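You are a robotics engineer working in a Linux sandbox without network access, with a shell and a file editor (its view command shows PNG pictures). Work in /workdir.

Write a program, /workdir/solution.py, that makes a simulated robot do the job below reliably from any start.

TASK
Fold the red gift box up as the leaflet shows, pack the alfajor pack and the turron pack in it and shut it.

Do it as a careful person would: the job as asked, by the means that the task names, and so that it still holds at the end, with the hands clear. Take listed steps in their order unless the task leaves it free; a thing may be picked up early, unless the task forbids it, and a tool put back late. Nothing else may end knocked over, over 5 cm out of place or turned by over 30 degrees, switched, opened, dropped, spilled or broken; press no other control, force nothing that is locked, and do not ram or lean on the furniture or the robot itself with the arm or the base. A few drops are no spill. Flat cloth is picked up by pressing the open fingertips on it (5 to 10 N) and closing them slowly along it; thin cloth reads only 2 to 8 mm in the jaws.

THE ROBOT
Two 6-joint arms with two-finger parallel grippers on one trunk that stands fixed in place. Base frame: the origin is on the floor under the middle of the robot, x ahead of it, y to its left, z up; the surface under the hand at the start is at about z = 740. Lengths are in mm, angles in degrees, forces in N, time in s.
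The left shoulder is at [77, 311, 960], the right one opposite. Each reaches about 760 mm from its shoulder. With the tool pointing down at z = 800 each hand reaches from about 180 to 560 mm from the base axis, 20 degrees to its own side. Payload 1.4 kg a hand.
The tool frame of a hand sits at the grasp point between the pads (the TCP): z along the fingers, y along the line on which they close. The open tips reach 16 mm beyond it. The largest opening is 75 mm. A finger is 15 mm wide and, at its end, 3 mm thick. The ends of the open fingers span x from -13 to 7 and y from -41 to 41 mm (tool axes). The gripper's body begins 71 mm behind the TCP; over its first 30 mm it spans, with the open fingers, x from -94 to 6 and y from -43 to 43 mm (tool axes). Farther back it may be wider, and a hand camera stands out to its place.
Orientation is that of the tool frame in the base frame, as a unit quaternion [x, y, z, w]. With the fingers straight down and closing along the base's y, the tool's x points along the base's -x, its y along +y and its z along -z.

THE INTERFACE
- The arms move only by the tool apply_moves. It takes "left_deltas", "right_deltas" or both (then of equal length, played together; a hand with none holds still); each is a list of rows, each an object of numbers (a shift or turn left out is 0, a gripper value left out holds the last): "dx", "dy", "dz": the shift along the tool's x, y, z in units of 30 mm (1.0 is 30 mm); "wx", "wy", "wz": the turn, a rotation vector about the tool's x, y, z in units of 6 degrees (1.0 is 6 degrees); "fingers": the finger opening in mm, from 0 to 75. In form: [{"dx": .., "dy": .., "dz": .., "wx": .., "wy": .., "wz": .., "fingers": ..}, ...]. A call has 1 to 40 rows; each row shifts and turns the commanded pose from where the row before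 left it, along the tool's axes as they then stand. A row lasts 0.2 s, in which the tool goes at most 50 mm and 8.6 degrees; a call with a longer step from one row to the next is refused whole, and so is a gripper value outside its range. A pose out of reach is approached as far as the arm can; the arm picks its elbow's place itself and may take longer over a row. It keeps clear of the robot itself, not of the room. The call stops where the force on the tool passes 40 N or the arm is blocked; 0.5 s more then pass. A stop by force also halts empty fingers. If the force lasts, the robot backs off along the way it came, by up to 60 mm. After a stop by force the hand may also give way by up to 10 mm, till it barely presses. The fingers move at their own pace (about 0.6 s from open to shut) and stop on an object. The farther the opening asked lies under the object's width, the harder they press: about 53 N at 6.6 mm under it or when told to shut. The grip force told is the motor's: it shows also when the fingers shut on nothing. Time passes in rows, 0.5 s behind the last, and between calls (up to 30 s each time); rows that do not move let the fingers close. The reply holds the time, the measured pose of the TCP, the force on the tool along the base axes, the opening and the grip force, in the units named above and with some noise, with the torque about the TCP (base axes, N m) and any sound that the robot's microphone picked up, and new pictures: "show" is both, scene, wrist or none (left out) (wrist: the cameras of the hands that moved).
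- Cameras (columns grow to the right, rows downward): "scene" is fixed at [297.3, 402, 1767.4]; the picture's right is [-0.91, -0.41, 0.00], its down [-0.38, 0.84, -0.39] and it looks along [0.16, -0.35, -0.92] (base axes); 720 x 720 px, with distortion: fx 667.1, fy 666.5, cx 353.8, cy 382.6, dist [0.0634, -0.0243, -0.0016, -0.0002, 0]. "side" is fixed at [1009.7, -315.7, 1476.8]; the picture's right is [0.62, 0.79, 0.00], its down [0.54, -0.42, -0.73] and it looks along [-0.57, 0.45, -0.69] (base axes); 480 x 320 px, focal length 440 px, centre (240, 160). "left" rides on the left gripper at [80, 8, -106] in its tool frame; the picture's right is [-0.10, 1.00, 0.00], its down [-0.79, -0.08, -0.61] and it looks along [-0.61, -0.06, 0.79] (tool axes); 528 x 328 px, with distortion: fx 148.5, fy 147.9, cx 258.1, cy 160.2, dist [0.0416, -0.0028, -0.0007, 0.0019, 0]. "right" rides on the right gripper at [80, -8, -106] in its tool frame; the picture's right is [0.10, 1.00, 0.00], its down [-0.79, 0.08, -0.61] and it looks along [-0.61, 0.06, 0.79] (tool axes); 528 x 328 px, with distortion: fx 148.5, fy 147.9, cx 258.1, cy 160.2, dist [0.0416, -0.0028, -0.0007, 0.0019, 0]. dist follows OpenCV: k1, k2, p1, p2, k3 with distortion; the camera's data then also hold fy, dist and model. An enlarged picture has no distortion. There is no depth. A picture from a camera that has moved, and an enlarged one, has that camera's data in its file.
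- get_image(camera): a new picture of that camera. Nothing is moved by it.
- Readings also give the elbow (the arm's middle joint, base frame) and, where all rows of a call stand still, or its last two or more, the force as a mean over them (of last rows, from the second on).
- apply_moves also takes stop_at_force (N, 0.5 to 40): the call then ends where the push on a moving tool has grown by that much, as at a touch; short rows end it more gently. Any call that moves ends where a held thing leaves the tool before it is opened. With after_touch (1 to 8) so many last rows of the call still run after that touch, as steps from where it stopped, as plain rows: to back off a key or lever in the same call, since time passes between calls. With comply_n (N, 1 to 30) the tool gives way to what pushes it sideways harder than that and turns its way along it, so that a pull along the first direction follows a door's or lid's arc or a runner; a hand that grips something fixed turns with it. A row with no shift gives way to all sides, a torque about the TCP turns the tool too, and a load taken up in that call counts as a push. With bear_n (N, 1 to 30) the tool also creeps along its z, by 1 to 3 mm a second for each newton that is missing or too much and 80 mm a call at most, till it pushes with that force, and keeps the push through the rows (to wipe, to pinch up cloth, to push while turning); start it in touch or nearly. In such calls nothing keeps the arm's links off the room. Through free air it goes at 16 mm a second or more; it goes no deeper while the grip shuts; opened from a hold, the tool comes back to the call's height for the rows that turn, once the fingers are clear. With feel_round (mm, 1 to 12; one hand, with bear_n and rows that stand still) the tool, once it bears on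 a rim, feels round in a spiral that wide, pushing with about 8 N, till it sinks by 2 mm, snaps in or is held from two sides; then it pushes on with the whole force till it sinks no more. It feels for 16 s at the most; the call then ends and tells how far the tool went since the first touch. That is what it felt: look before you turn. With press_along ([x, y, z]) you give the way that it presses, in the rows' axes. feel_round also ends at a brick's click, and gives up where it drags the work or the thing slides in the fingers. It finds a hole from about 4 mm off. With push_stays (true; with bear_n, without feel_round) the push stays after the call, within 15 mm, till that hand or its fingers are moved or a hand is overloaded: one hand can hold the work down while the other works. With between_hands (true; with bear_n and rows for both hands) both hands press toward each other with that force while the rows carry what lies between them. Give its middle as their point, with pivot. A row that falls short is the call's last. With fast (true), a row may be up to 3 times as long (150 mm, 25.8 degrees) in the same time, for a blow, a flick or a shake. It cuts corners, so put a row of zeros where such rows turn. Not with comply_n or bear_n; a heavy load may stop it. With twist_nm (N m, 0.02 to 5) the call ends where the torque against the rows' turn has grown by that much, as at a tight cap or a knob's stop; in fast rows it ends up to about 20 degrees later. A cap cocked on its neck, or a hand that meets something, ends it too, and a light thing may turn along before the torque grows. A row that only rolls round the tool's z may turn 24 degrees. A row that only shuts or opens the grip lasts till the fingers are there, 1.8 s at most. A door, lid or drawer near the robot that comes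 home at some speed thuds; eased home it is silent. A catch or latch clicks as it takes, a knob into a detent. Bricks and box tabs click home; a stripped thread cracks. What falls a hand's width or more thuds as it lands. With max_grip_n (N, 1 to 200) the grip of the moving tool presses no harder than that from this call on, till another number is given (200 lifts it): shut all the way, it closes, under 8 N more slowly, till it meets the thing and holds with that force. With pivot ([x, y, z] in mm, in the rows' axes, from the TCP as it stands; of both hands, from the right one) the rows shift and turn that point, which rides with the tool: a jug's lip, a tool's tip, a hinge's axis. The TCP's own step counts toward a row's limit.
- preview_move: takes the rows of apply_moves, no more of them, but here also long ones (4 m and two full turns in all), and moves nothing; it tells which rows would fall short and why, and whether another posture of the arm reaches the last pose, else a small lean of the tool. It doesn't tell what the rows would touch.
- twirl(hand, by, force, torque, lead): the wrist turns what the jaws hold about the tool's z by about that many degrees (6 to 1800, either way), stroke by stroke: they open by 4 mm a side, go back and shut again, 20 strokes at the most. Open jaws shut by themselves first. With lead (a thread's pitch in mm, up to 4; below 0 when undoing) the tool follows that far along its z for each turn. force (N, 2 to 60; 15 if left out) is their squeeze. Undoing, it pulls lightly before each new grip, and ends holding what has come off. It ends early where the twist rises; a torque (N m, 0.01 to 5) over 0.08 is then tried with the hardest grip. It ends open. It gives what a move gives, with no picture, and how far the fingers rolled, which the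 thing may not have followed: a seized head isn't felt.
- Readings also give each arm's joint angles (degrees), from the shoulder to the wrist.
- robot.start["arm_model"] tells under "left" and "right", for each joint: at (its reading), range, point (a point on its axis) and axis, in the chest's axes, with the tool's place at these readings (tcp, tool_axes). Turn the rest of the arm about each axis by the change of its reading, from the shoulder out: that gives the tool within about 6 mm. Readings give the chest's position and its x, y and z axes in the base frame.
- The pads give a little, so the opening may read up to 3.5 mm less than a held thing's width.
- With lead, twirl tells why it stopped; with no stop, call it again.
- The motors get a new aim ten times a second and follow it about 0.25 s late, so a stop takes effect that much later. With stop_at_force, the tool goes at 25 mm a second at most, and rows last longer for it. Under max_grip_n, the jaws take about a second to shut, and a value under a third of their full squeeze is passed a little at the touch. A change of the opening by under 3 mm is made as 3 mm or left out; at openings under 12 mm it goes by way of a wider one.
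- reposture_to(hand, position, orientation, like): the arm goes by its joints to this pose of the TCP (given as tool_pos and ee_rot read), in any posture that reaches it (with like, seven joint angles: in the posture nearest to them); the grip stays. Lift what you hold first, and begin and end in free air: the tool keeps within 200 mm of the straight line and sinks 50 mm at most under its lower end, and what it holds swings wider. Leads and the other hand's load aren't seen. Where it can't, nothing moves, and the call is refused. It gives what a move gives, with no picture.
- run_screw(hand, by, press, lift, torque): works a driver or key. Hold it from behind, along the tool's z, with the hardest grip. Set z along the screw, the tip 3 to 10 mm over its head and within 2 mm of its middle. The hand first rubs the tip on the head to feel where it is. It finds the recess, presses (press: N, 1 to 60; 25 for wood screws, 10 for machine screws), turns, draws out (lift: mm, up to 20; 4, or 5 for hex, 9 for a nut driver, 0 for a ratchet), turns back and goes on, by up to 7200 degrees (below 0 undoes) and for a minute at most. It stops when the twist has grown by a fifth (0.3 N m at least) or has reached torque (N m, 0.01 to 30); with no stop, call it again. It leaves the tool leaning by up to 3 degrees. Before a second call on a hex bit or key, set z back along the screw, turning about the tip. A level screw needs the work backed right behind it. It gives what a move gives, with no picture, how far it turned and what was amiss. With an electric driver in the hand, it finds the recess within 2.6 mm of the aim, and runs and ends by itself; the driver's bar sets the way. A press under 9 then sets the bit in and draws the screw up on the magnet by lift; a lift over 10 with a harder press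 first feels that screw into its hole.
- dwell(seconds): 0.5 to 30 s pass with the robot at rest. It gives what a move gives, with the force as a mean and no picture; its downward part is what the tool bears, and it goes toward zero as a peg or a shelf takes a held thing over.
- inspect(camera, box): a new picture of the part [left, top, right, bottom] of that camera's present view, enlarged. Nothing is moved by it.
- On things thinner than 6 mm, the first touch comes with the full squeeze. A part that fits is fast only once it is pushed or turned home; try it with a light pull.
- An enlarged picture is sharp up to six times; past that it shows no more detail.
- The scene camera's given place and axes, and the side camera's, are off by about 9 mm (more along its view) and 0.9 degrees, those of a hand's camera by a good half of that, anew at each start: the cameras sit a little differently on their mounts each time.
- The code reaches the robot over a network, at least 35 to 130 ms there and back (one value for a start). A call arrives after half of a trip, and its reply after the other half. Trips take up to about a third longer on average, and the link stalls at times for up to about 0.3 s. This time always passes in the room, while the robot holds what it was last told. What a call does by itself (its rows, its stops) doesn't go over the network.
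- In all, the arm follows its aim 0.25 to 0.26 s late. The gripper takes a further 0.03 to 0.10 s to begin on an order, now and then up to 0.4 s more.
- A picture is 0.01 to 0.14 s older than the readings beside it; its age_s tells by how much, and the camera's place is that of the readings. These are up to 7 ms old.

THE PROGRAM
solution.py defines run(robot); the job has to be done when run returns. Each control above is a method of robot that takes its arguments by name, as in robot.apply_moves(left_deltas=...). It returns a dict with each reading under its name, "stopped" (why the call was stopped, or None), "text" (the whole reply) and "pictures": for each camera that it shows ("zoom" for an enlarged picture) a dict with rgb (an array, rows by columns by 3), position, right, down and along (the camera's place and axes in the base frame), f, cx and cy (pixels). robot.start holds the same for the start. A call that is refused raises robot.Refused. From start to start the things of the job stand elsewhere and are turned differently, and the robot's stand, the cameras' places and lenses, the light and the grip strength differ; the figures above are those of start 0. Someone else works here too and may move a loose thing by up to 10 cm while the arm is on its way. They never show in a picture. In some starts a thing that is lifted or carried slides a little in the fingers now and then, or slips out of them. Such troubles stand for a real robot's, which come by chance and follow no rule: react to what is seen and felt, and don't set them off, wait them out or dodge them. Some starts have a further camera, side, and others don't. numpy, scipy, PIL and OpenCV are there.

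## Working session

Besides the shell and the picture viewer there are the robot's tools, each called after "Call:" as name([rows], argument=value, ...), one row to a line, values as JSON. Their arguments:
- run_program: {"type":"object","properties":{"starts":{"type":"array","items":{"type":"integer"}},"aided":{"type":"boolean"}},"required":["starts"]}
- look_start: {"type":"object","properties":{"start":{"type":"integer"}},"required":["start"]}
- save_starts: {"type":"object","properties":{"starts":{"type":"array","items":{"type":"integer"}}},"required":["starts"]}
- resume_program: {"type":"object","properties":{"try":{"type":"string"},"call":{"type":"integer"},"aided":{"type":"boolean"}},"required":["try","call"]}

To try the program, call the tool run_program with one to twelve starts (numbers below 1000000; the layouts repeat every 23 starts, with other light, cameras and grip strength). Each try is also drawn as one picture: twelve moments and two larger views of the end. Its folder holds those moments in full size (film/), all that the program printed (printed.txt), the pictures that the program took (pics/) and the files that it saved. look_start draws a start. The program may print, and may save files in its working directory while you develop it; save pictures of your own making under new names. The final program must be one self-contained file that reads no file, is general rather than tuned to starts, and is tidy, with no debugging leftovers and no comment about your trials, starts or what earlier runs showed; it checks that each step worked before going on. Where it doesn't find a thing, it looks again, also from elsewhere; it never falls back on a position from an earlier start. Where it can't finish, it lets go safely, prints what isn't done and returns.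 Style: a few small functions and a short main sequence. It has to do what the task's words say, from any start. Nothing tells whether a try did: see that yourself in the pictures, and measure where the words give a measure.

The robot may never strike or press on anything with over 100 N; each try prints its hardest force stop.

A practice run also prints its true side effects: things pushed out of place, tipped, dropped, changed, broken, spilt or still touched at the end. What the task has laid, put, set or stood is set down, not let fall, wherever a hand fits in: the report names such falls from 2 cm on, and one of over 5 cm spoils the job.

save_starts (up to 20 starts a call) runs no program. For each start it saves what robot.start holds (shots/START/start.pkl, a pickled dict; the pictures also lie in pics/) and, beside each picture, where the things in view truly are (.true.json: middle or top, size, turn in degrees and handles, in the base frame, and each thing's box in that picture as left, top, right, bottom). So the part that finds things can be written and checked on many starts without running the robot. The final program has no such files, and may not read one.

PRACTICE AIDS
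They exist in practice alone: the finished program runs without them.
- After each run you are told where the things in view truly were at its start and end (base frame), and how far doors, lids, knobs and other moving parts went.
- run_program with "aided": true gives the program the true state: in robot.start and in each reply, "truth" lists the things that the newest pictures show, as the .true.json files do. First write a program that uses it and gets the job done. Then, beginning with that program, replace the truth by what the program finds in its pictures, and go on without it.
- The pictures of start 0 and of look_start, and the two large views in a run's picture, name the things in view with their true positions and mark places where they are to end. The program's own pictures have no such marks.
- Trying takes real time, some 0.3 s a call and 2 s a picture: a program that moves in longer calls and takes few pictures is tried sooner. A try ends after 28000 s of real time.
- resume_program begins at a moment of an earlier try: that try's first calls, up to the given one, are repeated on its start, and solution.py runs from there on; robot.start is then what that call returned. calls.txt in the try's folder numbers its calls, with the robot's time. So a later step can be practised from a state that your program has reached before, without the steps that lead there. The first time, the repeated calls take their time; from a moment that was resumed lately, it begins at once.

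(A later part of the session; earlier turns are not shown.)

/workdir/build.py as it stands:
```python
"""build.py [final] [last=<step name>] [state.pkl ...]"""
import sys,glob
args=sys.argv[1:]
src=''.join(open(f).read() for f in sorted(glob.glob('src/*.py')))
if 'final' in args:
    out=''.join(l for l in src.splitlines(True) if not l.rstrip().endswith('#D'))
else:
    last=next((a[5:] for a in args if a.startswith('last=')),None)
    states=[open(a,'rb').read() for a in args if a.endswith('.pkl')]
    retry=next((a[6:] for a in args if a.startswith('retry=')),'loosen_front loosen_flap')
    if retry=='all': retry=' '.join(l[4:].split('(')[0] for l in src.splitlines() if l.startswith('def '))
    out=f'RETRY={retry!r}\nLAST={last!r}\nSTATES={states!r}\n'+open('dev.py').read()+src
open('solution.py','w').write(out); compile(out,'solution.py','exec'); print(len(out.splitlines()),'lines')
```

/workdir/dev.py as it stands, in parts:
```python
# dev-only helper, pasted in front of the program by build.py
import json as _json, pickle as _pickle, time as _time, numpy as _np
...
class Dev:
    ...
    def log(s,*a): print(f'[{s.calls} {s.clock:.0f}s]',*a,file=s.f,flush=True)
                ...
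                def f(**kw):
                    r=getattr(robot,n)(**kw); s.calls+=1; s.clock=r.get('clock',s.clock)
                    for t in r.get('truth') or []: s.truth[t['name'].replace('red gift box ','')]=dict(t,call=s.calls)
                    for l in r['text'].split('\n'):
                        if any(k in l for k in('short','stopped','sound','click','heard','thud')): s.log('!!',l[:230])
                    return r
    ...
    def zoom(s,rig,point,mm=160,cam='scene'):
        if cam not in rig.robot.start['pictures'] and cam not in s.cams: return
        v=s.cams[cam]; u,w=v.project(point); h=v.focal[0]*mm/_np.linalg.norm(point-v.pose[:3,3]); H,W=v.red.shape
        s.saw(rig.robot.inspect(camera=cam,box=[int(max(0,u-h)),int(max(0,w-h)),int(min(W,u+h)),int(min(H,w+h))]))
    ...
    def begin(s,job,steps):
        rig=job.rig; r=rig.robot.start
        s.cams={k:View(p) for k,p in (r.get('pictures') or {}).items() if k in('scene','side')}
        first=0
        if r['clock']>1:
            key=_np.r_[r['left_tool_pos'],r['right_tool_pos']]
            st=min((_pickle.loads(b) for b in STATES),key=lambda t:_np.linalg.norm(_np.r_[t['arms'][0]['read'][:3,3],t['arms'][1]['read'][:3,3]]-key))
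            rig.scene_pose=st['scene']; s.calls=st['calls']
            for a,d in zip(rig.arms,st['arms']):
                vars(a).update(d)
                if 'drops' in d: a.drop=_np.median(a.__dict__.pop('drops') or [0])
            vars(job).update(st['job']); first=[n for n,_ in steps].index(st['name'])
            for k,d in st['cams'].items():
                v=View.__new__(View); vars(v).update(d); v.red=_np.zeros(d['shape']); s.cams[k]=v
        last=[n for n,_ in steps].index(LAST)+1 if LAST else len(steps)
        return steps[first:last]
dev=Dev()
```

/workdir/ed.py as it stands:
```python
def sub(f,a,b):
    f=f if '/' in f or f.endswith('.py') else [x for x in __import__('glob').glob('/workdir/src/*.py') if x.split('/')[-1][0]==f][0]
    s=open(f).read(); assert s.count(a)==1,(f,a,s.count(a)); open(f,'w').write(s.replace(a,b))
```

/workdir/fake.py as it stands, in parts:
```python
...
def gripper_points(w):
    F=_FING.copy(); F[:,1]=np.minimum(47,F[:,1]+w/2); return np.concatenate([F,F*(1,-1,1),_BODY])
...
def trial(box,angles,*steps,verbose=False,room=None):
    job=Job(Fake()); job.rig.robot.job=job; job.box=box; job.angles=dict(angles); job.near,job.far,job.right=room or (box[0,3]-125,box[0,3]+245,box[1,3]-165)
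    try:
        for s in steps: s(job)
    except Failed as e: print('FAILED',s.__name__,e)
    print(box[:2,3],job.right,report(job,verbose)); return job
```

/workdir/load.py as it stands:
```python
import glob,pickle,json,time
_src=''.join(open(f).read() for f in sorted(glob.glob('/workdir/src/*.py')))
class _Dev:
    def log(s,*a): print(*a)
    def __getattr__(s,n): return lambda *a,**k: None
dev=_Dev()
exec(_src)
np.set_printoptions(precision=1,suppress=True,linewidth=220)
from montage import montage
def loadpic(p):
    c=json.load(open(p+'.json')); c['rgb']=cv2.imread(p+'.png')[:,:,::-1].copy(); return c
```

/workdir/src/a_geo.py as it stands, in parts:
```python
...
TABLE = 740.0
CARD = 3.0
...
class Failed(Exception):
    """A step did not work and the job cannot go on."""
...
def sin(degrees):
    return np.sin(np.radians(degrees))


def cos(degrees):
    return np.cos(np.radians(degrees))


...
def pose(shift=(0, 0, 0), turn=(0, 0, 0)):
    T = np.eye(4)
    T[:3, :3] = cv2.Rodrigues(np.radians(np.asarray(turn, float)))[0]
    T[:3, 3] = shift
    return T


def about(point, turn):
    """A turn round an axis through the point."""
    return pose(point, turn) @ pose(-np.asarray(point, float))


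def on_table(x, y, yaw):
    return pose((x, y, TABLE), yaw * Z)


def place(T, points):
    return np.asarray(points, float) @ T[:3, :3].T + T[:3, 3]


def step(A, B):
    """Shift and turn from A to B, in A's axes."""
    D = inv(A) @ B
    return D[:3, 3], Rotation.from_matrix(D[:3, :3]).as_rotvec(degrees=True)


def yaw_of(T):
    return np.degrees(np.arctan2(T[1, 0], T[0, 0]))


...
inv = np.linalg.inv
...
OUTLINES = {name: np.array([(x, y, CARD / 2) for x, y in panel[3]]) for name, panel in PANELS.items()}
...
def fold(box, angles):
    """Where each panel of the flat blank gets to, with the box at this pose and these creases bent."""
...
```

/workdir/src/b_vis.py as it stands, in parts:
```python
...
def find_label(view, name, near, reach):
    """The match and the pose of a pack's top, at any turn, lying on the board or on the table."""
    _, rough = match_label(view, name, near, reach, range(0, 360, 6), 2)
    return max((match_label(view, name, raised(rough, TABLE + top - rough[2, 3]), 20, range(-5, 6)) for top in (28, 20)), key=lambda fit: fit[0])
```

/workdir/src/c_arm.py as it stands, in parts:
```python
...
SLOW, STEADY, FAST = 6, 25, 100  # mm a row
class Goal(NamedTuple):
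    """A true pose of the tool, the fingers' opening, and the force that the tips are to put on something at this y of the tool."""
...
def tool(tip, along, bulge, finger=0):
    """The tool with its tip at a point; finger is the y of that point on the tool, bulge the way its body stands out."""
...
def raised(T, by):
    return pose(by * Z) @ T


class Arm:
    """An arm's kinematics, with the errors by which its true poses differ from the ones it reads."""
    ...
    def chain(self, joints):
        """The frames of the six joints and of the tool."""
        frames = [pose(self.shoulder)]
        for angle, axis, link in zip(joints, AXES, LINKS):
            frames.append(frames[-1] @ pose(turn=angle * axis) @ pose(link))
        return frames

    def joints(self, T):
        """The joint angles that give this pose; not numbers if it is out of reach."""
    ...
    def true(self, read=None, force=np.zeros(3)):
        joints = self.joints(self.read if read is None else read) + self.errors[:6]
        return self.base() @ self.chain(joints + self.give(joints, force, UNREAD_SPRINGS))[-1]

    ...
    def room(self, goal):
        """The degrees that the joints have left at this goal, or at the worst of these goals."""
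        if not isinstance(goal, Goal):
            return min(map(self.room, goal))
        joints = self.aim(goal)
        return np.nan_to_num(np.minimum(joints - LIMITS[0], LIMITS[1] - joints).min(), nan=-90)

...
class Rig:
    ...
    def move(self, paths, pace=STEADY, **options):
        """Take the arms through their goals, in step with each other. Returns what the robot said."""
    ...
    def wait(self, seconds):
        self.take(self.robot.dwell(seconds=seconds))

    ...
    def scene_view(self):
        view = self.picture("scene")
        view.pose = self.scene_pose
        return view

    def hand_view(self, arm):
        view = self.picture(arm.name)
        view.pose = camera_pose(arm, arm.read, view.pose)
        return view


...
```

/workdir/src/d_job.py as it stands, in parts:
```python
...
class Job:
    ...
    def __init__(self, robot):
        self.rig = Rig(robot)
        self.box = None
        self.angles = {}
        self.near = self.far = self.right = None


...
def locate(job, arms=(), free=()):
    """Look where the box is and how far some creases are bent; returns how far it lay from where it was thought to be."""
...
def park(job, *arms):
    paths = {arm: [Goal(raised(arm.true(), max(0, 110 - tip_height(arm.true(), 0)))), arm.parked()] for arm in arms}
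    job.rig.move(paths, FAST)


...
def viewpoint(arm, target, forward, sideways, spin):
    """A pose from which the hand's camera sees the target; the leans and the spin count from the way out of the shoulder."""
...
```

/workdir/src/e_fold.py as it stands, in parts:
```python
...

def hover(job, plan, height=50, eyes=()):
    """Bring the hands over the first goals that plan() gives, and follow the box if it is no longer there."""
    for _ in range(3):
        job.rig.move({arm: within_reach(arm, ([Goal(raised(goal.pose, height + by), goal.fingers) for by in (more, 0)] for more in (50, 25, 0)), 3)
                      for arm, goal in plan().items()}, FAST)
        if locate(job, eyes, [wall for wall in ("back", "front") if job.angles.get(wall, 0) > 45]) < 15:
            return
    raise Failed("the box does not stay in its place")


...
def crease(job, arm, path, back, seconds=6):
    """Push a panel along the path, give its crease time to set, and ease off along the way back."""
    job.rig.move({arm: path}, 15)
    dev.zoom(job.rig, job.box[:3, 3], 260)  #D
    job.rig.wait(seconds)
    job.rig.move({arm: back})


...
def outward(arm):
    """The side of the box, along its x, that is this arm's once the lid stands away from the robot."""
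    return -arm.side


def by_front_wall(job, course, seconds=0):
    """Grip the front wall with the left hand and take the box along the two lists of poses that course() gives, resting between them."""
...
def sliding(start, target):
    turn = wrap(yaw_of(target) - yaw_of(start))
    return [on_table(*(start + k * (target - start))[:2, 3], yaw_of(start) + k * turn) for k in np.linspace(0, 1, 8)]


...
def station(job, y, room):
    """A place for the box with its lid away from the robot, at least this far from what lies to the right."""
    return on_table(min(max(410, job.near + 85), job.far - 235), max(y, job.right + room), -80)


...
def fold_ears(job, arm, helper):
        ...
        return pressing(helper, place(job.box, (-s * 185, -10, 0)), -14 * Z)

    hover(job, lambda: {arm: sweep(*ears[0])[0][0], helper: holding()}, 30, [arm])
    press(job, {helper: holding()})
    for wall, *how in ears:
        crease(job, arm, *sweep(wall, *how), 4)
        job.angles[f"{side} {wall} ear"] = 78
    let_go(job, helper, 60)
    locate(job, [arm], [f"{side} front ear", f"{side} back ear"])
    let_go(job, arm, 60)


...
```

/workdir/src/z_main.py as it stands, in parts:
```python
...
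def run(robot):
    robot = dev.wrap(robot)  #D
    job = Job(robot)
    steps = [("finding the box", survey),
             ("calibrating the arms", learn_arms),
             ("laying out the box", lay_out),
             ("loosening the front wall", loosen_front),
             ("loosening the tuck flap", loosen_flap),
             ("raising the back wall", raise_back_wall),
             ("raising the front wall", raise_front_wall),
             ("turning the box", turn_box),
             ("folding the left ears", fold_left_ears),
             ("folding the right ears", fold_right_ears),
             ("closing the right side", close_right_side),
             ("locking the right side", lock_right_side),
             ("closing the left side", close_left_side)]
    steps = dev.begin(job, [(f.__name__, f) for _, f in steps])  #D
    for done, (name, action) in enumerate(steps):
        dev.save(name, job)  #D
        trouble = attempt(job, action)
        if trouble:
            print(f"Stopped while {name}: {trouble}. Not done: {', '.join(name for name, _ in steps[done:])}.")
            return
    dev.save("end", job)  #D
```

```bash
cd /workdir && cat > t19.py <<'E'
exec(open('fake.py').read())
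L,R=Arm('left',1),Arm('right',-1)
A0={'back':90,'front':90,**{f'{s} {p}':90 for s in('left','right') for p in('front ear','back ear','outer','top','inner')}}
def fr(box,panel,**a): return fold(box,{**A0,**{k.replace('_',' '):v for k,v in a.items()}})[panel]
def wx(arm,goals): return min(arm.chain(arm.joints(g.pose))[4][0,3] for g in goals)
def rate(arm,goals):
    r=arm.room(goals); return r if r<0 else min(r,(wx(arm,goals)-225)/2)
def wing(box,arm,e):
    s=-arm.side; return [Goal(fr(box,arm.name+' wing',**{arm.name+'_wing':t})@tool((s*104,186,1.5),(-s*cos(e),-sin(e),0),Y)@pose(-b*Z)) for t,b in((0,45),(0,0),(30,0),(60,0),(88,0),(60,45))]
def flap(box,arm,b,up,lid):
    s=-arm.side; return [Goal(fr(box,'flap',flap=t,lid=lid*t/100)@tool((s*45,262,1.5),(-s*cos(b),-sin(b),0),up*np.array((-s*sin(b),cos(b),0)))@pose(-k*Z)) for t,k in((0,50),(0,0),(30,0),(60,0),(100,0),(60,50))]
def fork(box,arm,e,follow):
    s=-arm.side; return [Goal(fr(box,'lid',lid=a)@about((s*x,202,12),-a*(1-follow)*X)@tool((s*x,202,12),(-s*cos(e),-sin(e),0),Y)) for a,x in((0,130),(0,70),(20,70),(45,70),(45,120))]
def put(box,arm,lean):
    return [Goal(box@tool((x,np.interp(lean,(22,38),(-15,6)),z),(0,sin(lean),-cos(lean)),Y)) for x in(-30,30) for z in(9,90)]
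def push(box,arm,e,az):
    return [Goal(tool(place(fr(box,'flap',lid=a,flap=t),(-20,239+r,-3)),box[:3,:3]@(cos(e)*sin(az),cos(e)*cos(az),-sin(e)),Z)) for a,t,r in((45,40,42),(45,115,42),(72,112,22))]
for x,y in((410,30),(410,140),(410,190),(460,30),(460,140),(510,30),(510,140)):
  for yaw in(-95,-85,-75,-65,-55):
    box=on_table(x,y,yaw); b=lambda f,opts:max((round(f(*o)),*o) for o in opts)
    print(x,y,yaw,'put',b(lambda l:rate(R,put(box,R,l)),[(30,),(38,)]),
      'wing',*[b(lambda e:rate(a,wing(box,a,e)),[(25,),(35,),(45,)]) for a in(L,R)],
      'fork',*[b(lambda e,f:rate(a,fork(box,a,e,f)),product((25,35,45),(1,))) for a in(L,R)],
      'flap',*[b(lambda *o:rate(a,flap(box,a,*o)),product((0,20,40,60),(1,-1),(0,))) for a in(L,R)],
      'push',b(lambda *o:rate(L,push(box,L,*o)),product((45,55),(0,25))))
E
python3 t19.py | sed 's/, /,/g'
```

```text
410 30 -95 put (52,38) wing (20,45) (45,45) fork (24,45,1) (20,45,1) flap (-3,20,-1,0) (-1,0,1,0) push (32,55,25)
410 30 -85 put (56,38) wing (36,45) (31,35) fork (18,25,1) (28,35,1) flap (-3,0,1,0) (2,20,-1,0) push (28,55,25)
410 30 -75 put (57,30) wing (38,45) (7,45) fork (8,45,1) (15,45,1) flap (-11,0,1,0) (2,20,-1,0) push (26,55,25)
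410 30 -65 put (60,30) wing (27,45) (-90,45) fork (-1,25,1) (-90,45,1) flap (-18,0,1,0) (-90,60,1,0) push (29,55,0)
410 30 -55 put (61,30) wing (18,45) (-90,45) fork (-3,25,1) (-90,45,1) flap (-24,0,1,0) (-90,60,1,0) push (27,55,25)
410 140 -95 put (-90,38) wing (3,45) (50,45) fork (2,45,1) (30,35,1) flap (-22,40,-1,0) (8,0,1,0) push (32,55,25)
410 140 -85 put (11,38) wing (17,45) (37,35) fork (16,45,1) (37,35,1) flap (-15,20,-1,0) (14,0,1,0) push (28,55,25)
410 140 -75 put (25,38) wing (30,45) (18,25) fork (11,25,1) (24,25,1) flap (-16,20,-1,0) (4,0,1,0) push (26,55,25)
410 140 -65 put (34,38) wing (27,45) (-90,45) fork (0,45,1) (-90,45,1) flap (-19,0,1,0) (-90,60,1,0) push (29,55,0)
410 140 -55 put (41,38) wing (18,45) (-90,45) fork (-3,45,1) (-90,45,1) flap (-28,20,-1,0) (-90,60,1,0) push (33,55,0)
410 190 -95 put (-90,38) wing (-6,45) (36,45) fork (-16,45,1) (30,35,1) flap (-27,40,-1,0) (13,0,1,0) push (29,55,25)
410 190 -85 put (-90,38) wing (8,45) (38,35) fork (3,45,1) (35,35,1) flap (-27,40,-1,0) (18,0,1,0) push (28,55,25)
410 190 -75 put (-90,38) wing (20,45) (13,25) fork (8,45,1) (20,25,1) flap (-19,20,-1,0) (9,0,1,0) push (26,55,25)
410 190 -65 put (2,38) wing (27,45) (-90,45) fork (-3,25,1) (-90,45,1) flap (-21,20,-1,0) (0,0,1,0) push (29,55,0)
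410 190 -55 put (16,38) wing (18,45) (-90,45) fork (-4,45,1) (-90,45,1) flap (-26,0,1,0) (-90,60,1,0) push (33,55,0)
460 30 -95 put (40,38) wing (9,45) (37,45) fork (16,45,1) (30,45,1) flap (5,20,-1,0) (8,0,1,0) push (56,55,25)
460 30 -85 put (48,38) wing (33,35) (20,25) fork (27,35,1) (26,35,1) flap (2,20,-1,0) (7,20,-1,0) push (53,55,25)
460 30 -75 put (54,38) wing (46,45) (-90,45) fork (20,45,1) (-90,45,1) flap (-1,0,1,0) (-90,60,1,0) push (51,55,25)
460 30 -65 put (59,38) wing (49,45) (-90,45) fork (17,45,1) (-90,45,1) flap (-7,0,1,0) (-90,60,1,0) push (51,55,25)
460 30 -55 put (62,38) wing (43,45) (-90,45) fork (7,45,1) (-90,45,1) flap (-13,0,1,0) (-90,60,1,0) push (45,55,25)
460 140 -95 put (-90,38) wing (-12,45) (41,35) fork (-2,45,1) (41,35,1) flap (-90,60,1,0) (15,0,1,0) push (44,55,0)
460 140 -85 put (-90,38) wing (11,45) (26,25) fork (17,45,1) (27,25,1) flap (-4,20,-1,0) (12,0,1,0) push (46,55,0)
460 140 -75 put (5,38) wing (27,45) (-90,45) fork (22,25,1) (-90,45,1) flap (-6,20,-1,0) (3,0,1,0) push (50,55,0)
460 140 -65 put (19,38) wing (40,45) (-90,45) fork (11,25,1) (-90,45,1) flap (-8,0,1,0) (-90,60,1,0) push (48,55,0)
460 140 -55 put (27,38) wing (38,45) (-90,45) fork (6,45,1) (-90,45,1) flap (-16,0,1,0) (-90,60,1,0) push (52,55,25)
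510 30 -95 put (22,38) wing (-90,45) (32,35) fork (-90,45,1) (35,35,1) flap (-90,60,1,0) (9,0,1,0) push (64,55,25)
510 30 -85 put (33,38) wing (23,35) (-90,45) fork (30,35,1) (-8,25,1) flap (3,20,-1,0) (-1,0,1,0) push (63,55,25)
510 30 -75 put (40,38) wing (39,45) (-90,45) fork (31,45,1) (-90,45,1) flap (8,0,1,0) (-90,60,1,0) push (60,45,25)
510 30 -65 put (45,38) wing (50,45) (-90,45) fork (27,45,1) (-90,45,1) flap (2,0,1,0) (-90,60,1,0) push (58,45,25)
510 30 -55 put (49,38) wing (48,45) (-90,45) fork (27,45,1) (-90,45,1) flap (-3,0,1,0) (-90,60,1,0) push (52,45,25)
510 140 -95 put (-90,38) wing (-90,45) (31,25) fork (-90,45,1) (32,25,1) flap (-90,60,1,0) (18,0,1,0) push (55,55,25)
510 140 -85 put (-90,38) wing (-4,45) (-90,45) fork (7,45,1) (-5,25,1) flap (-12,40,-1,0) (11,0,1,0) push (57,55,0)
510 140 -75 put (-90,38) wing (22,35) (-90,45) fork (29,35,1) (-90,45,1) flap (3,20,-1,0) (-90,60,1,0) push (56,55,0)
510 140 -65 put (-90,38) wing (39,45) (-90,45) fork (22,25,1) (-90,45,1) flap (1,0,1,0) (-90,60,1,0) push (58,55,25)
510 140 -55 put (0,38) wing (48,45) (-90,45) fork (17,45,1) (-90,45,1) flap (-5,0,1,0) (-90,60,1,0) push (57,55,25)
```

```bash
cd /workdir && cat > clr.py <<'E'
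exec(open('fake.py').read())
L,R=Arm('left',1),Arm('right',-1)
A0={'back':90,'front':90,**{f'{s} {p}':90 for s in('left','right') for p in('front ear','back ear','outer','top','inner')}}
def _fill(o):
    c=o[:,:2].astype(np.float32); g=np.stack(np.meshgrid(np.arange(c[:,0].min(),c[:,0].max(),3),np.arange(c[:,1].min(),c[:,1].max(),3)),-1).reshape(-1,2)
    g=[p for p in g if cv2.pointPolygonTest(c,tuple(map(float,p)),False)>=0]
    e=np.linspace(c,np.roll(c,-1,0),40).reshape(-1,2)
    return np.c_[np.r_[g,e],np.full(len(g)+len(e),1.5)]
FILL={k:cKDTree(_fill(o)) for k,o in OUTLINES.items()}
def clear(T,w,box,angles,skip=(),beyond=0):
    G=gripper_points(w); G=place(T,G[G[:,2]<16.1-beyond]); F=fold(box,angles)
    return min((round(FILL[k].query(place(inv(F[k]),G),distance_upper_bound=40)[0].clip(0,40).min()-1.5),k) for k in FILL if k not in skip)
def wx(arm,goals): return min(arm.chain(arm.joints(g.pose))[4][0,3] for g in goals)
def rate(arm,goals):
    r=arm.room(goals); return round(r if r<0 else min(r,(wx(arm,goals)-225)/2))
E
cat > t19.py <<'E'
exec(open('clr.py').read())
box=on_table(415,120,-84)
print('wings after flap')
for fl in(55,65):
 for e in(15,25,35):
  for d,h in((22,62),(32,62),(32,50)):
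    out=[]
    for tm in(65,75,85):
      c=[];rs=[]
      for arm in(L,R):
        s=-arm.side; gs=[]
        for t in(0,30,50,tm):
          a={**A0,'flap':fl,arm.name+' wing':t}; T=fold(box,a)[arm.name+' wing']@tool((s*(82+d),124.2+h,1.5),(-s*cos(e),-sin(e),0),Y); gs.append(Goal(T))
          c.append(clear(T,3,box,a,[arm.name+' wing']))
        rs.append(rate(arm,gs))
      out.append((tm,min(c),rs))
    print(fl,e,d,h,*out)
print('flap after wings')
for wg in(0,38,50):
  for x,r in((45,23),(52,35),(52,43)):
   for b in(0,10):
    out=[]
    for tm in(90,100,115):
        gs=[];c=[]
        for t in(0,40,70,tm):
          a={**A0,'flap':t,'right wing':wg}; T=fold(box,a)['flap']@tool((x,239+r,1.5),(-cos(b),-sin(b),0),Y); gs.append(Goal(T)); c.append(clear(T,3,box,a,['flap']))
        out.append((tm,min(c),rate(R,gs)))
    print(wg,x,r,b,*out)
E
python3 t19.py | sed "s/, /,/g; s/'//g"
```

```text
wings after flap
55 15 22 62 (65,(19,lid),[1,18]) (75,(19,flap),[1,18]) (85,(14,flap),[1,18])
55 15 32 62 (65,(29,lid),[-3,18]) (75,(29,flap),[-3,18]) (85,(24,flap),[-3,18])
55 15 32 50 (65,(29,lid),[-3,18]) (75,(29,flap),[-3,18]) (85,(25,flap),[-3,18])
55 25 22 62 (65,(12,flap),[16,27]) (75,(5,flap),[16,27]) (85,(0,flap),[16,27])
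55 25 32 62 (65,(21,flap),[13,27]) (75,(14,flap),[13,27]) (85,(9,flap),[13,27])
55 25 32 50 (65,(19,flap),[13,27]) (75,(13,flap),[13,27]) (85,(8,flap),[13,27])
55 35 22 62 (65,(-1,flap),[25,37]) (75,(0,flap),[25,37]) (85,(0,flap),[25,37])
55 35 32 62 (65,(9,flap),[23,37]) (75,(2,flap),[23,37]) (85,(0,flap),[23,37])
55 35 32 50 (65,(5,flap),[23,37]) (75,(0,flap),[23,37]) (85,(0,flap),[23,37])
65 15 22 62 (65,(19,lid),[1,18]) (75,(15,flap),[1,18]) (85,(10,flap),[1,18])
65 15 32 62 (65,(29,lid),[-3,18]) (75,(24,flap),[-3,18]) (85,(19,flap),[-3,18])
65 15 32 50 (65,(29,lid),[-3,18]) (75,(25,flap),[-3,18]) (85,(20,flap),[-3,18])
65 25 22 62 (65,(10,flap),[16,27]) (75,(3,flap),[16,27]) (85,(1,flap),[16,27])
65 25 32 62 (65,(19,flap),[13,27]) (75,(11,flap),[13,27]) (85,(6,flap),[13,27])
65 25 32 50 (65,(17,flap),[13,27]) (75,(10,flap),[13,27]) (85,(5,flap),[13,27])
65 35 22 62 (65,(1,flap),[25,37]) (75,(-1,flap),[25,37]) (85,(-1,flap),[25,37])
65 35 32 62 (65,(8,flap),[23,37]) (75,(2,flap),[23,37]) (85,(0,flap),[23,37])
65 35 32 50 (65,(4,flap),[23,37]) (75,(-1,flap),[23,37]) (85,(-1,flap),[23,37])
flap after wings
0 45 23 0 (90,(16,lid),15) (100,(7,right wing),13) (115,(-1,right wing),3)
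0 45 23 10 (90,(16,lid),11) (100,(15,lid),5) (115,(6,right wing),-3)
0 52 35 0 (90,(28,lid),13) (100,(19,right wing),11) (115,(5,right wing),3)
0 52 35 10 (90,(28,lid),8) (100,(26,lid),2) (115,(17,right wing),-6)
0 52 43 0 (90,(35,right wing),11) (100,(27,right wing),9) (115,(12,right wing),3)
0 52 43 10 (90,(36,lid),7) (100,(34,lid),0) (115,(17,right outer),-8)
38 45 23 0 (90,(-1,right wing),15) (100,(-1,right wing),13) (115,(0,right wing),3)
38 45 23 10 (90,(-1,right wing),11) (100,(-1,right wing),5) (115,(-1,right wing),-3)
38 52 35 0 (90,(0,right wing),13) (100,(-1,right wing),11) (115,(0,right wing),3)
38 52 35 10 (90,(6,right wing),8) (100,(1,right wing),2) (115,(-1,right wing),-6)
38 52 43 0 (90,(2,right wing),11) (100,(0,right wing),9) (115,(0,right wing),3)
38 52 43 10 (90,(14,right wing),7) (100,(6,right wing),0) (115,(-1,right wing),-8)
50 45 23 0 (90,(-1,right wing),15) (100,(-1,right wing),13) (115,(-1,right wing),3)
50 45 23 10 (90,(-1,right wing),11) (100,(-1,right wing),5) (115,(-1,right wing),-3)
50 52 35 0 (90,(-1,right wing),13) (100,(-1,right wing),11) (115,(-1,right wing),3)
50 52 35 10 (90,(0,right wing),8) (100,(0,right wing),2) (115,(-1,right wing),-6)
50 52 43 0 (90,(-1,right wing),11) (100,(-1,right wing),9) (115,(-1,right wing),3)
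50 52 43 10 (90,(5,right wing),7) (100,(-1,right wing),0) (115,(-1,right wing),-8)
```

```bash
cd /workdir && python3 - <<'E'
from ed import sub
sub('build.py',"""    out=f'RETRY""","""    first=next((a[6:] for a in args if a.startswith('first=')),None)
    out=f'FIRST={first!r}\\n'+f'RETRY""")
sub('dev.py',"first=[n for n,_ in steps].index(st['name'])","first=[n for n,_ in steps].index(FIRST or st['name'])")
sub('e','''def hover(job, plan, height=50, eyes=()):''','''def hover(job, plan, height=50, eyes=()):''')
sub('e','''        if locate(job, eyes, [wall for wall in ("back", "front") if job.angles.get(wall, 0) > 45]) < 15:''','''        if locate(job, eyes, job.loose) < 15:''')
sub('d','''        self.angles = {}
''','''        self.angles = {}
        self.loose = []  # the creases whose angles are measured at each look
''')
sub('z','''             ("closing the left side", close_left_side)]''','''             ("closing the left side", close_left_side),
             ("moving the box over", move_box_over),
             ("packing the alfajor", pack_alfajor),
             ("packing the turron", pack_turron),
             ("folding the tuck flap", fold_flap),
             ("folding the wings", fold_wings),
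             ("shutting the lid", shut_lid)]''')
E
cat > src/f_pack.py <<'E'


# ---------------------------------------------------------------- packing

def move_box_over(job):
    job.angles.update(back=90, front=90)
    job.loose = ["lid"]
    by_front_wall(job, lambda: (sliding(job.box, station(job, 115, 110, -83))[1::2], []), 0.5)
    park(job, job.rig.left)


def find_pack(job, name, arm, spots, reach):
    """A pack's top within reach of one of these spots: as the scene camera has it, or else the hand's camera from above."""
    rig = job.rig
    view = rig.scene_view()
    score, top = max((find_label(view, name, pose(spot), reach) for spot in spots), key=lambda fit: fit[0])
    dev.log("  scene label", name, round(score, 2), top[:3, 3], round(yaw_of(top)))  #D
    for spot in spots:
        if score < 0.62:
            rig.move({arm: [viewpoint(arm, spot + 40 * Z, 10, 0, 0)]}, FAST)
            score, top = find_label(rig.hand_view(arm), name, pose(spot), reach)
            dev.log("  hand label", name, round(score, 2), top[:3, 3], round(yaw_of(top)))  #D
    return top if score >= 0.62 else None


def holding_pack(top, fingers, lift=0):
    """The fingers astride the middle of a pack whose top has this pose, pointing down and along its x."""
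    return Goal(top @ tool((-2, 0, lift - 12.5), (sin(38), 0, -cos(38)), X), fingers)


def pick_pack(job, name):
    rig, arm = job.rig, job.rig.right
    top = find_pack(job, name, arm, [np.array([460, y, TABLE + 28]) for y in (-320, -120, 80)], 170)
    for _ in range(4):
        if top is None:
            raise Failed(f"the {name} is not to be seen")
        ways = [[holding_pack(top @ pose(turn=turn * Z), 72, lift) for lift in (110, 55, 0)] for turn in (0, 180)]
        *above, down = max(ways, key=arm.room)
        rig.move({arm: above}, FAST)
        score, seen = find_label(rig.hand_view(arm), name, top, 110)
        dev.log("  close label", name, round(score, 2), seen[:3, 3], round(yaw_of(seen)))  #D
        shift, turn = step(top, seen)
        if score > 0.55 and np.linalg.norm(shift) < 20 and abs(turn[2]) < 15:
            down = seen @ inv(top) @ down.pose
            rig.move({arm: [Goal(raised(down, 25)), Goal(down), Goal(down)]}, 15)
            rig.move({arm: [Goal(down, 0)]}, max_grip_n=20)
            if not 43 < arm.opening < 52:
                raise Failed(f"the {name} is not between the fingers")
            return rig.move({arm: [Goal(raised(down, 25))]})
        top = seen if score > 0.55 else None
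    raise Failed(f"the {name} does not stay in its place")


def put_pack(job, name, x):
    """Lay the pack across the box with its end against the back wall, which leaves room for the flap at the front."""
    rig, arm = job.rig, job.rig.right

    def at(x, y, height, fingers=None):
        return holding_pack(job.box @ pose((x, y, CARD + 20), 90 * Z), fingers, height)

    pick_pack(job, name)
    locate(job, [], job.loose)
    rig.move({arm: [Goal(raised(arm.true(), 55)), at(170, -50, 85), at(x, -30, 85)]})
    locate(job, [arm], job.loose)
    rig.move({arm: [at(x, -15, 80), at(x, 8, 73), at(x, 7, 30), at(x, 7, -1)]}, 15)
    dev.zoom(job.rig, job.box[:3, 3], 160)  #D
    rig.move({arm: [at(x, 7, -1, 55), at(x, 7, -1), at(x, 0, 85), at(170, -50, 100)]}, max_grip_n=200)
    park(job, arm)
    locate(job, [], job.loose)
    top = find_pack(job, name, rig.left, [place(job.box, (x, 5, CARD + 20))], 30)
    dev.log("  in box", None if top is None else place(inv(job.box), top[:3, 3]))  #D


def pack_alfajor(job):
    put_pack(job, "alfajor", -31)


def pack_turron(job):
    put_pack(job, "turron", 31)
E
cat > src/g_lid.py <<'E'


# ---------------------------------------------------------------- the lid

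def panel_at(job, panel, angle, lid=0):
    return fold(job.box, {**job.angles, "lid": lid, panel: angle})[panel]


def fold_flap(job):
    arm = job.rig.right

    def on_flap(angle, fingers=0, back=0):
        return Goal(panel_at(job, "flap", angle) @ tool((48 + back, 269, CARD / 2), -X, Y), fingers)

    park(job, job.rig.left)
    hover(job, lambda: {arm: on_flap(0, 50, 110)}, 0, [arm])
    job.rig.move({arm: [on_flap(0, 50, 40), on_flap(0, 50), on_flap(0)]})
    if arm.opening < 1:
        raise Failed("the flap is not between the fingers")
    crease(job, arm, [*map(on_flap, range(15, 106, 15))], [on_flap(85), on_flap(62), on_flap(62, 24), on_flap(62, 24, 70)], 5)
    job.angles["flap"] = 60


def fold_wings(job):
    """Both at once, so that the box is not turned."""
    rig = job.rig

    def on_wing(arm, angle, fingers=0, back=0):
        s = outward(arm)
        grip = tool((s * 112, 186, CARD / 2), (-s * cos(25), -sin(25), 0), Y)
        return Goal(panel_at(job, arm.name + " wing", angle) @ grip @ pose(-back * Z), fingers)

    def both(*stages):
        rig.move({arm: [on_wing(arm, *stage) for stage in stages] for arm in rig.arms})

    hover(job, lambda: {arm: on_wing(arm, 0, 44, 55) for arm in rig.arms}, 0, rig.arms)
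    both((0, 44, 35), (0, 44), (0,))
    if min(arm.opening for arm in rig.arms) < 1:
        raise Failed("a wing is not between the fingers")
    both(*zip(range(15, 76, 15)))
    dev.zoom(job.rig, job.box[:3, 3], 200)  #D
    rig.wait(5)
    both((58,), (43,), (43, 24), (43, 24, 45))
    job.angles.update({"left wing": 43, "right wing": 43})


def shut_lid(job):
    rig = job.rig
    left, right = rig.arms

    def fork(arm, x, lid=0, depth=13):
        """One fingertip behind the lid, the other on the wing."""
        s = outward(arm)
        return Goal(panel_at(job, "lid", lid) @ tool((s * x, 198, depth), (-s * cos(33), -sin(33), 0.1), Y), 32)

    def on_lid(lid, gap=0, force=1.5):
        frame = panel_at(job, "lid", lid)
        return Goal(tool(place(frame, (38, 208, -2 - gap)), job.box[:3, :3] @ (-0.45, 0.1, -0.9), job.box[:3, :3] @ (-1, 1, 0)), 0, force * frame[:3, 2])

    def on_flap(lid, angle, out=42, gap=0, force=2):
        frame = panel_at(job, "flap", angle, lid)
        return Goal(tool(place(frame, (-35, 239 + out, -3 - gap)), job.box[:3, :3] @ (0.25, 0.6, -0.75), Z), 0, force * frame[:3, 2])

    hover(job, lambda: {arm: fork(arm, 150) for arm in rig.arms}, 0, rig.arms)
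    rig.move({arm: [fork(arm, 125), fork(arm, 71), fork(arm, 71, 0, 16)] for arm in rig.arms}, 12)
    dev.zoom(job.rig, job.box[:3, 3], 200)  #D
    rig.move({arm: [fork(arm, 71, lid, 17) for lid in range(9, 46, 9)] for arm in rig.arms}, 12)
    dev.zoom(job.rig, job.box[:3, 3], 200)  #D
    rig.move({right: [fork(right, 125, 45), on_lid(45, 40, 0), on_lid(45, 10, 0), on_lid(45)]})
    rig.move({left: [fork(left, 125, 45), Goal(raised(fork(left, 125, 45).pose, 60), 0), on_flap(45, 55, 42, 50, 0)]})
    job.angles.update({"lid": 45, "left wing": 90, "right wing": 90})
    locate(job, [left], ["lid", "flap"])
    rig.move({left: [on_flap(45, 55, 42, 10, 0)] + [on_flap(45, angle) for angle in range(58, 119, 12)]}, 10)
    dev.zoom(job.rig, job.box[:3, 3], 200)  #D
    course = ((52, 118, 42), (59, 118, 40), (66, 116, 32), (73, 108, 22))
    rig.move({left: [on_flap(*stage) for stage in course], right: [on_lid(lid) for lid, *_ in course]}, 6)
    dev.zoom(job.rig, job.box[:3, 3], 200)  #D
    rig.move({left: [Goal(left.true() @ pose(-70 * Z))]})
    crease(job, right, [on_lid(80, 0, 3), on_lid(90, 0, 8)], [on_lid(90, 10, 0), on_lid(90, 80, 0)], 8)
    park(job, *rig.arms)
    job.angles.update(lid=90, flap=90)
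    locate(job, [], ["lid"])
E
python3 - <<'E'
import sys; sys.path.insert(0,'/workdir')
from ed import sub
sub('e','''def station(job, y, room):''','''def station(job, y, room, yaw=-80):''')
sub('e','''max(y, job.right + room), -80)''','''max(y, job.right + room), yaw)''')
E
cat > t20.py <<'E'
exec(open('clr.py').read())
import sys
def pick(job,name): 
    top=pose((537,-306,768),93*Z); arm=job.rig.right
    job.rig.move({arm:max([[holding_pack(top@pose(turn=t*Z),72,l) for l in(110,55,0,25)] for t in(0,180)],key=arm.room)})
pick_pack=pick
def find_pack(*a): return None
for y,right in((60,-240),(190,30)):
    trial(on_table(424,y,-82),A0,move_box_over,pack_alfajor,pack_turron,fold_flap,fold_wings,shut_lid,verbose=1,room=(300,700,right))
E
python3 t20.py
```

```text
FAILED shut_lid the right hand cannot reach [445.  74. 911.]
    1 move_box_over/by_front_wall/hover:l [ 12 259 300 557  99 162] l.flap
    2 move_box_over/by_front_wall:l [ 12 259 300 560  99 117] l.front
    3 move_box_over/by_front_wall/crease:l [ 12 259 300 570  99 116] l.LFear l.front
    4 move_box_over/by_front_wall/crease:l [ 12 259 261 601  99 116] l.LFear l.Linner l.Ltop
    17 fold_flap/hover:r [  2 259 300 771  99 112]
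    18 fold_flap:r [  3 259 300 682  99 112] r.flap
    19 fold_flap/crease:r [ 10 259 300 676  99 103] r.flap
    21 fold_wings/hover:lr [  1 266 300 616  99 103]
    22 fold_wings/both:lr [  3 432 300 516  99  89] l.Lwing r.Rwing
    23 fold_wings/both:lr [ 17 284 249 255  99  88] l.Lwing r.Rwing
    25 shut_lid/hover:lr [  3 308 267 485  99 111]
    26 shut_lid:lr [  3 439 300 398  99 122] l.Lwing l.lid r.Rwing r.lid
    27 shut_lid:lr [ 21 296 267 397  99  94] l.Lwing l.flap l.lid r.Rwing r.flap r.lid
[424.  60.] -240 room,wristx,gripx,wristgap,gripgap,bodyz [  1 259 202 255  99  44] at [21  1  7 23  1  9] t=85
FAILED fold_wings the left hand cannot reach [447. 322. 924.]
    2 move_box_over/by_front_wall:l [ 12 259 300 687  99 116] l.front
    3 move_box_over/by_front_wall/crease:l [ 12 259 300 643  99 116] l.front
    4 move_box_over/by_front_wall/crease:l [ 12 259 261 626  99 116] l.front
    17 fold_flap/hover:r [  5 259 300 751  99 111]
    18 fold_flap:r [  6 259 300 659  99 111] r.flap
    19 fold_flap/crease:r [ 12 259 300 653  99 103] r.flap
[424. 190.] 30 room,wristx,gripx,wristgap,gripgap,bodyz [  5 259 202 386  99  44] at [17 10  7  7  1  9] t=64
```

```bash
cd /workdir && python3 - <<'E'
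from ed import sub
sub('g','''    hover(job, lambda: {arm: on_flap(0, 50, 110)}, 0, [arm])
    job.rig.move({arm: [on_flap(0, 50, 40), on_flap(0, 50), on_flap(0)]})''','''    hover(job, lambda: {arm: on_flap(0, 50)}, 55, [arm])
    job.rig.move({arm: [Goal(raised(on_flap(0).pose, 45)), on_flap(0, 50), on_flap(0)]})''')
sub('g','on_flap(62, 24, 70)], 5)','on_flap(62, 24, 45)], 5)')
sub('g','''    def on_wing(arm, angle, fingers=0, back=0):''','''    def on_wing(arm, angle, fingers=0, lift=0):''')
sub('g','''        return Goal(panel_at(job, arm.name + " wing", angle) @ grip @ pose(-back * Z), fingers)''','''        return Goal(panel_at(job, arm.name + " wing", angle) @ pose(lift * Y) @ grip, fingers)''')
sub('g','''on_wing(arm, 0, 44, 55) for arm in rig.arms}, 0, rig.arms)
    both((0, 44, 35), (0, 44), (0,))''','''on_wing(arm, 0, 44) for arm in rig.arms}, 60, rig.arms)
    both((0, 44, 50), (0, 44), (0,))''')
sub('g','(43, 24), (43, 24, 45))','(43, 24), (43, 24, 55))')
s=open('src/g_lid.py').read()
s=s[:s.index('def shut_lid')]+'''def shut_lid(job):
    rig = job.rig
    left, right = rig.arms

    def fork(arm, x, lid=0, depth=13, lift=0):
        """One fingertip behind the lid, the other on the wing."""
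        s = outward(arm)
        return Goal(panel_at(job, "lid", lid) @ tool((s * x, 198 + lift, depth), (-s * cos(33), -sin(33), 0), Y), 32)

    def on_lid(lid, gap=0, force=1.5):
        frame = panel_at(job, "lid", lid)
        return Goal(tool(place(frame, (-48, 218, -2 - gap)), job.box[:3, :3] @ (0.3, 0, -1), job.box[:3, 1]), 0, force * frame[:3, 2])

    def on_flap(lid, angle, out=42, gap=0, force=2):
        frame = panel_at(job, "flap", angle, lid)
        return Goal(tool(place(frame, (35, 239 + out, -3 - gap)), job.box[:3, :3] @ (-0.3, 0.6, -0.7), Z), 0, force * frame[:3, 2])

    hover(job, lambda: {arm: fork(arm, 128) for arm in rig.arms}, 45, rig.arms)
    rig.move({arm: [fork(arm, 128, lift=35), fork(arm, 128), fork(arm, 70), fork(arm, 70, 0, 16)] for arm in rig.arms}, 15)
    dev.zoom(job.rig, job.box[:3, 3], 200)  #D
    rig.move({arm: [fork(arm, 70, lid, 17) for lid in range(9, 46, 9)] for arm in rig.arms}, 12)
    job.angles.update({"lid": 45, "left wing": 90, "right wing": 90})
    dev.zoom(job.rig, job.box[:3, 3], 200)  #D
    rig.move({left: [fork(left, 105, 45), fork(left, 105, 45, -40), on_lid(45, 35, 0), on_lid(45, 10, 0), on_lid(45)]})
    rig.move({right: [fork(right, 105, 45), fork(right, 105, 45, 13, 70), on_flap(45, 55, 42, 45, 0)]})
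    locate(job, [right], ["lid", "flap"])
    rig.move({right: [on_flap(45, 55, 42, 10, 0)] + [on_flap(45, angle) for angle in range(58, 119, 12)]}, 10)
    dev.zoom(job.rig, job.box[:3, 3], 200)  #D
    course = ((52, 118, 42), (59, 118, 40), (66, 116, 32), (73, 108, 22))
    rig.move({right: [on_flap(*stage) for stage in course], left: [on_lid(lid) for lid, *_ in course]}, 6)
    dev.zoom(job.rig, job.box[:3, 3], 200)  #D
    rig.move({right: [Goal(right.true() @ pose(-70 * Z))]})
    crease(job, left, [on_lid(80, 0, 3), on_lid(90, 0, 8)], [on_lid(90, 10, 0), on_lid(90, 80, 0)], 8)
    park(job, *rig.arms)
    job.angles.update(lid=90, flap=90)
    locate(job, [], ["lid"])
'''
open('src/g_lid.py','w').write(s)
E
python3 t20.py
```

```text
    1 move_box_over/by_front_wall/hover:l [ 12 259 300 557  99 162] l.flap
    2 move_box_over/by_front_wall:l [ 12 259 300 560  99 117] l.front
    3 move_box_over/by_front_wall/crease:l [ 12 259 300 570  99 116] l.LFear l.front
    4 move_box_over/by_front_wall/crease:l [ 12 259 261 601  99 116] l.LFear l.Linner l.Ltop
    18 fold_flap:r [ 12 259 300 672  99 111] r.flap
    19 fold_flap/crease:r [ 10 259 300 676  99 103] r.flap
    21 fold_wings/hover:lr [  7 267 300 516  99 117]
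    22 fold_wings/both:lr [ 17 437 300 516  99  89] l.Lwing r.Rwing
    23 fold_wings/both:lr [ 17 284 249 255  99  88] l.Lwing r.Rwing
    25 shut_lid/hover:lr [  8 339 298 430  99 152]
    26 shut_lid:lr [ 19 426 300 397  99 123] l.Lwing l.lid r.Rwing r.lid
    27 shut_lid:lr [ 15 286 261 396  99  81] l.Lwing l.flap l.lid r.Rwing r.flap r.lid
    28 shut_lid:l [ 15 284 260 346  99  81] l.Lwing l.lid
    29 shut_lid:r [ 30 265 228 262  63  81] r.Rwing r.lid
    30 shut_lid:r [ 33 265 191 242  33 128] r.flap
    31 shut_lid:lr [ 34 283 205 235  28  97] l.Lwing l.flap l.lid r.flap
    32 shut_lid:r [ 44 242 164 239  34 103] r.flap
    33 shut_lid/crease:l [ 45 242 164 274  80 125] l.Lwing l.flap l.lid
    34 shut_lid/crease:l [ 34 242 164 274  68 130] l.Lwing l.flap l.lid
[424.  60.] -240 room,wristx,gripx,wristgap,gripgap,bodyz [  7 242 164 235  28  44] at [21 35 35 31 31  9] t=114
    2 move_box_over/by_front_wall:l [ 12 259 300 687  99 116] l.front
    3 move_box_over/by_front_wall/crease:l [ 12 259 300 643  99 116] l.front
    4 move_box_over/by_front_wall/crease:l [ 12 259 261 626  99 116] l.front
    18 fold_flap:r [ 12 259 300 649  99 111] r.flap
    19 fold_flap/crease:r [ 12 259 300 653  99 103] r.flap
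    21 fold_wings/hover:lr [  3 267 300 516  99 118]
    22 fold_wings/both:lr [  9 437 300 516  99  89] l.Lwing r.Rwing
    23 fold_wings/both:lr [ 13 284 249 255  99  89] l.Lwing r.Rwing
    25 shut_lid/hover:lr [  7 339 297 430  99 149]
    26 shut_lid:lr [ 13 426 300 397  99 123] l.Lwing l.lid r.Rwing r.lid
    27 shut_lid:lr [ 17 286 261 396  99  81] l.Lwing l.flap l.lid r.Rwing r.flap r.lid
    28 shut_lid:l [ 16 284 260 346  99  81] l.Lwing l.lid
    29 shut_lid:r [ 33 265 223 262  63  81] r.Rwing r.lid
    30 shut_lid:r [ 33 265 191 242  33 128] r.flap
    31 shut_lid:lr [ 33 283 205 235  28  97] l.Lwing l.flap l.lid r.flap
    32 shut_lid:r [ 44 242 164 239  34 103] r.flap
    33 shut_lid/crease:l [ 44 242 164 274  80 125] l.Lwing l.flap l.lid
    34 shut_lid/crease:l [ 33 242 164 274  68 130] l.Lwing l.flap l.lid
[424. 190.] 30 room,wristx,gripx,wristgap,gripgap,bodyz [  3 242 164 235  28  44] at [21 35 35 31 31  9] t=114
```

```bash
cd /workdir && tail -3 runs/043_start6/calls.txt | cut -c1-150; python3 build.py first=move_box_over runs/043_start6/state_end.pkl
```

```text
275 395.4 s apply_moves
276 397.8 s apply_moves
277 397.9 s get_image
1374 lines
```

Call:
resume_program(try="043_start6", call=277, aided=true)

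```text
start 6: the program ran to its end; ended at 451 s after 35 calls; force stops 0; side effects: sweet turron is still touched; picture: runs/044_start6/film.png
truly, at the start (base frame, mm): red gift box middle [442.0, 113.0, 741.0], turned -122.0 degrees; alfajor pack middle [537.0, -306.0, 758.0], turned 93.0 degrees; red gift box inside top [445.0, 111.0, 743.0], turned -122.0 degrees; turron pack middle [447.0, -311.0, 758.0], turned 93.0 degrees; red gift box left front ear middle [427.0, 260.0, 741.0], turned to -0.0 degrees (shut 90.0, open 0.0); sweets board middle [492.0, -308.0, 744.0], turned 93.0 degrees; red gift box front wall middle [365.0, 161.0, 741.0], turned to 0.0 degrees (shut 90.0, open 0.0); red gift box left inner wall middle [546.0, 281.0, 741.0], turned to 0.0 degrees (shut 90.0, open 0.0); red gift box left wall top middle [528.0, 251.0, 741.0], turned to 0.0 degrees (shut 90.0, open 0.0); red gift box left outer wall middle [509.0, 220.0, 741.0], turned to -0.0 degrees (shut 90.0, open 0.0)
truly, at the end (base frame, mm): red gift box middle [415.0, 129.0, 741.0], turned -81.0 degrees; alfajor pack middle [411.0, 161.0, 753.0], turned -172.0 degrees; red gift box inside top [419.0, 129.0, 743.0], turned -81.0 degrees; turron pack middle [388.0, 78.0, 840.0], turned -171.0 degrees; red gift box right wall top middle [429.0, 40.0, 807.0], turned to 87.0 degrees (shut 90.0, open 0.0); red gift box right front ear middle [397.0, 35.0, 773.0], turned to 89.5 degrees (shut 90.0, open 0.0); red gift box front wall middle [357.0, 120.0, 774.0], turned to 90.1 degrees (shut 90.0, open 0.0); red gift box right inner wall middle [429.0, 43.0, 775.0], turned to 92.3 degrees (shut 90.0, open 0.0); red gift box right outer wall middle [430.0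, 36.0, 774.0], turned to 89.6 degrees (shut 90.0, open 0.0); red gift box lid middle [476.0, 138.0, 864.0], turned to -0.5 degrees (shut 90.0, open 0.0); red gift box right back ear middle [462.0, 45.0, 773.0], turned to 89.5 degrees (shut 90.0, open 0.0); red gift box right lid wing middle [492.0, 33.0, 864.0], turned to -1.3 degrees (shut 90.0, open 0.0); red gift box back wall middle [474.0, 138.0, 774.0], turned to 89.3 degrees (shut 90.0, open 0.0); red gift box left wall top middle [402.0, 218.0, 806.0], turned to 91.5 degrees (shut 90.0, open 0.0); red gift box tuck flap middle [478.0, 139.0, 950.0], turned to -1.5 degrees (shut 90.0, open 0.0); red gift box left lid wing middle [460.0, 243.0, 865.0], turned to -1.4 degrees (shut 90.0, open 0.0)
truly, parts that move: red gift box left front ear turns from 90 (shut) to 0 (open) degrees: -0 at the start, -0 to 90 on the way, 89.5 at the end; red gift box front wall turns from 90 (shut) to 0 (open) degrees: 0 at the start, 0 to 91.2 on the way, 90.1 at the end; red gift box left inner wall turns from 90 (shut) to 0 (open) degrees: 0 at the start, 0 to 108.9 on the way, 87.8 at the end; red gift box left wall top turns from 90 (shut) to 0 (open) degrees: 0 at the start, -0.4 to 99.5 on the way, 91.5 at the end; red gift box left outer wall turns from 90 (shut) to 0 (open) degrees: -0 at the start, -0 to 90.4 on the way, 89.6 at the end; red gift box right wall top turns from 90 (shut) to 0 (open) degrees: 58 at the start, 58 to 95.4 on the way, 87 at the end; red gift box right inner wall turns from 90 (shut) to 0 (open) degrees: 18.5 at the start, 14.8 to 110.3 on the way, 92.3 at the end; red gift box right outer wall turns from 90 (shut) to 0 (open) degrees: 90.3 at the start, 89 to 90.4 on the way, 89.6 at the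 end
Stopped while pack_turron: a move was cut short: a pose was out of reach. Not done: pack_turron, fold_flap, fold_wings, shut_lid.
```

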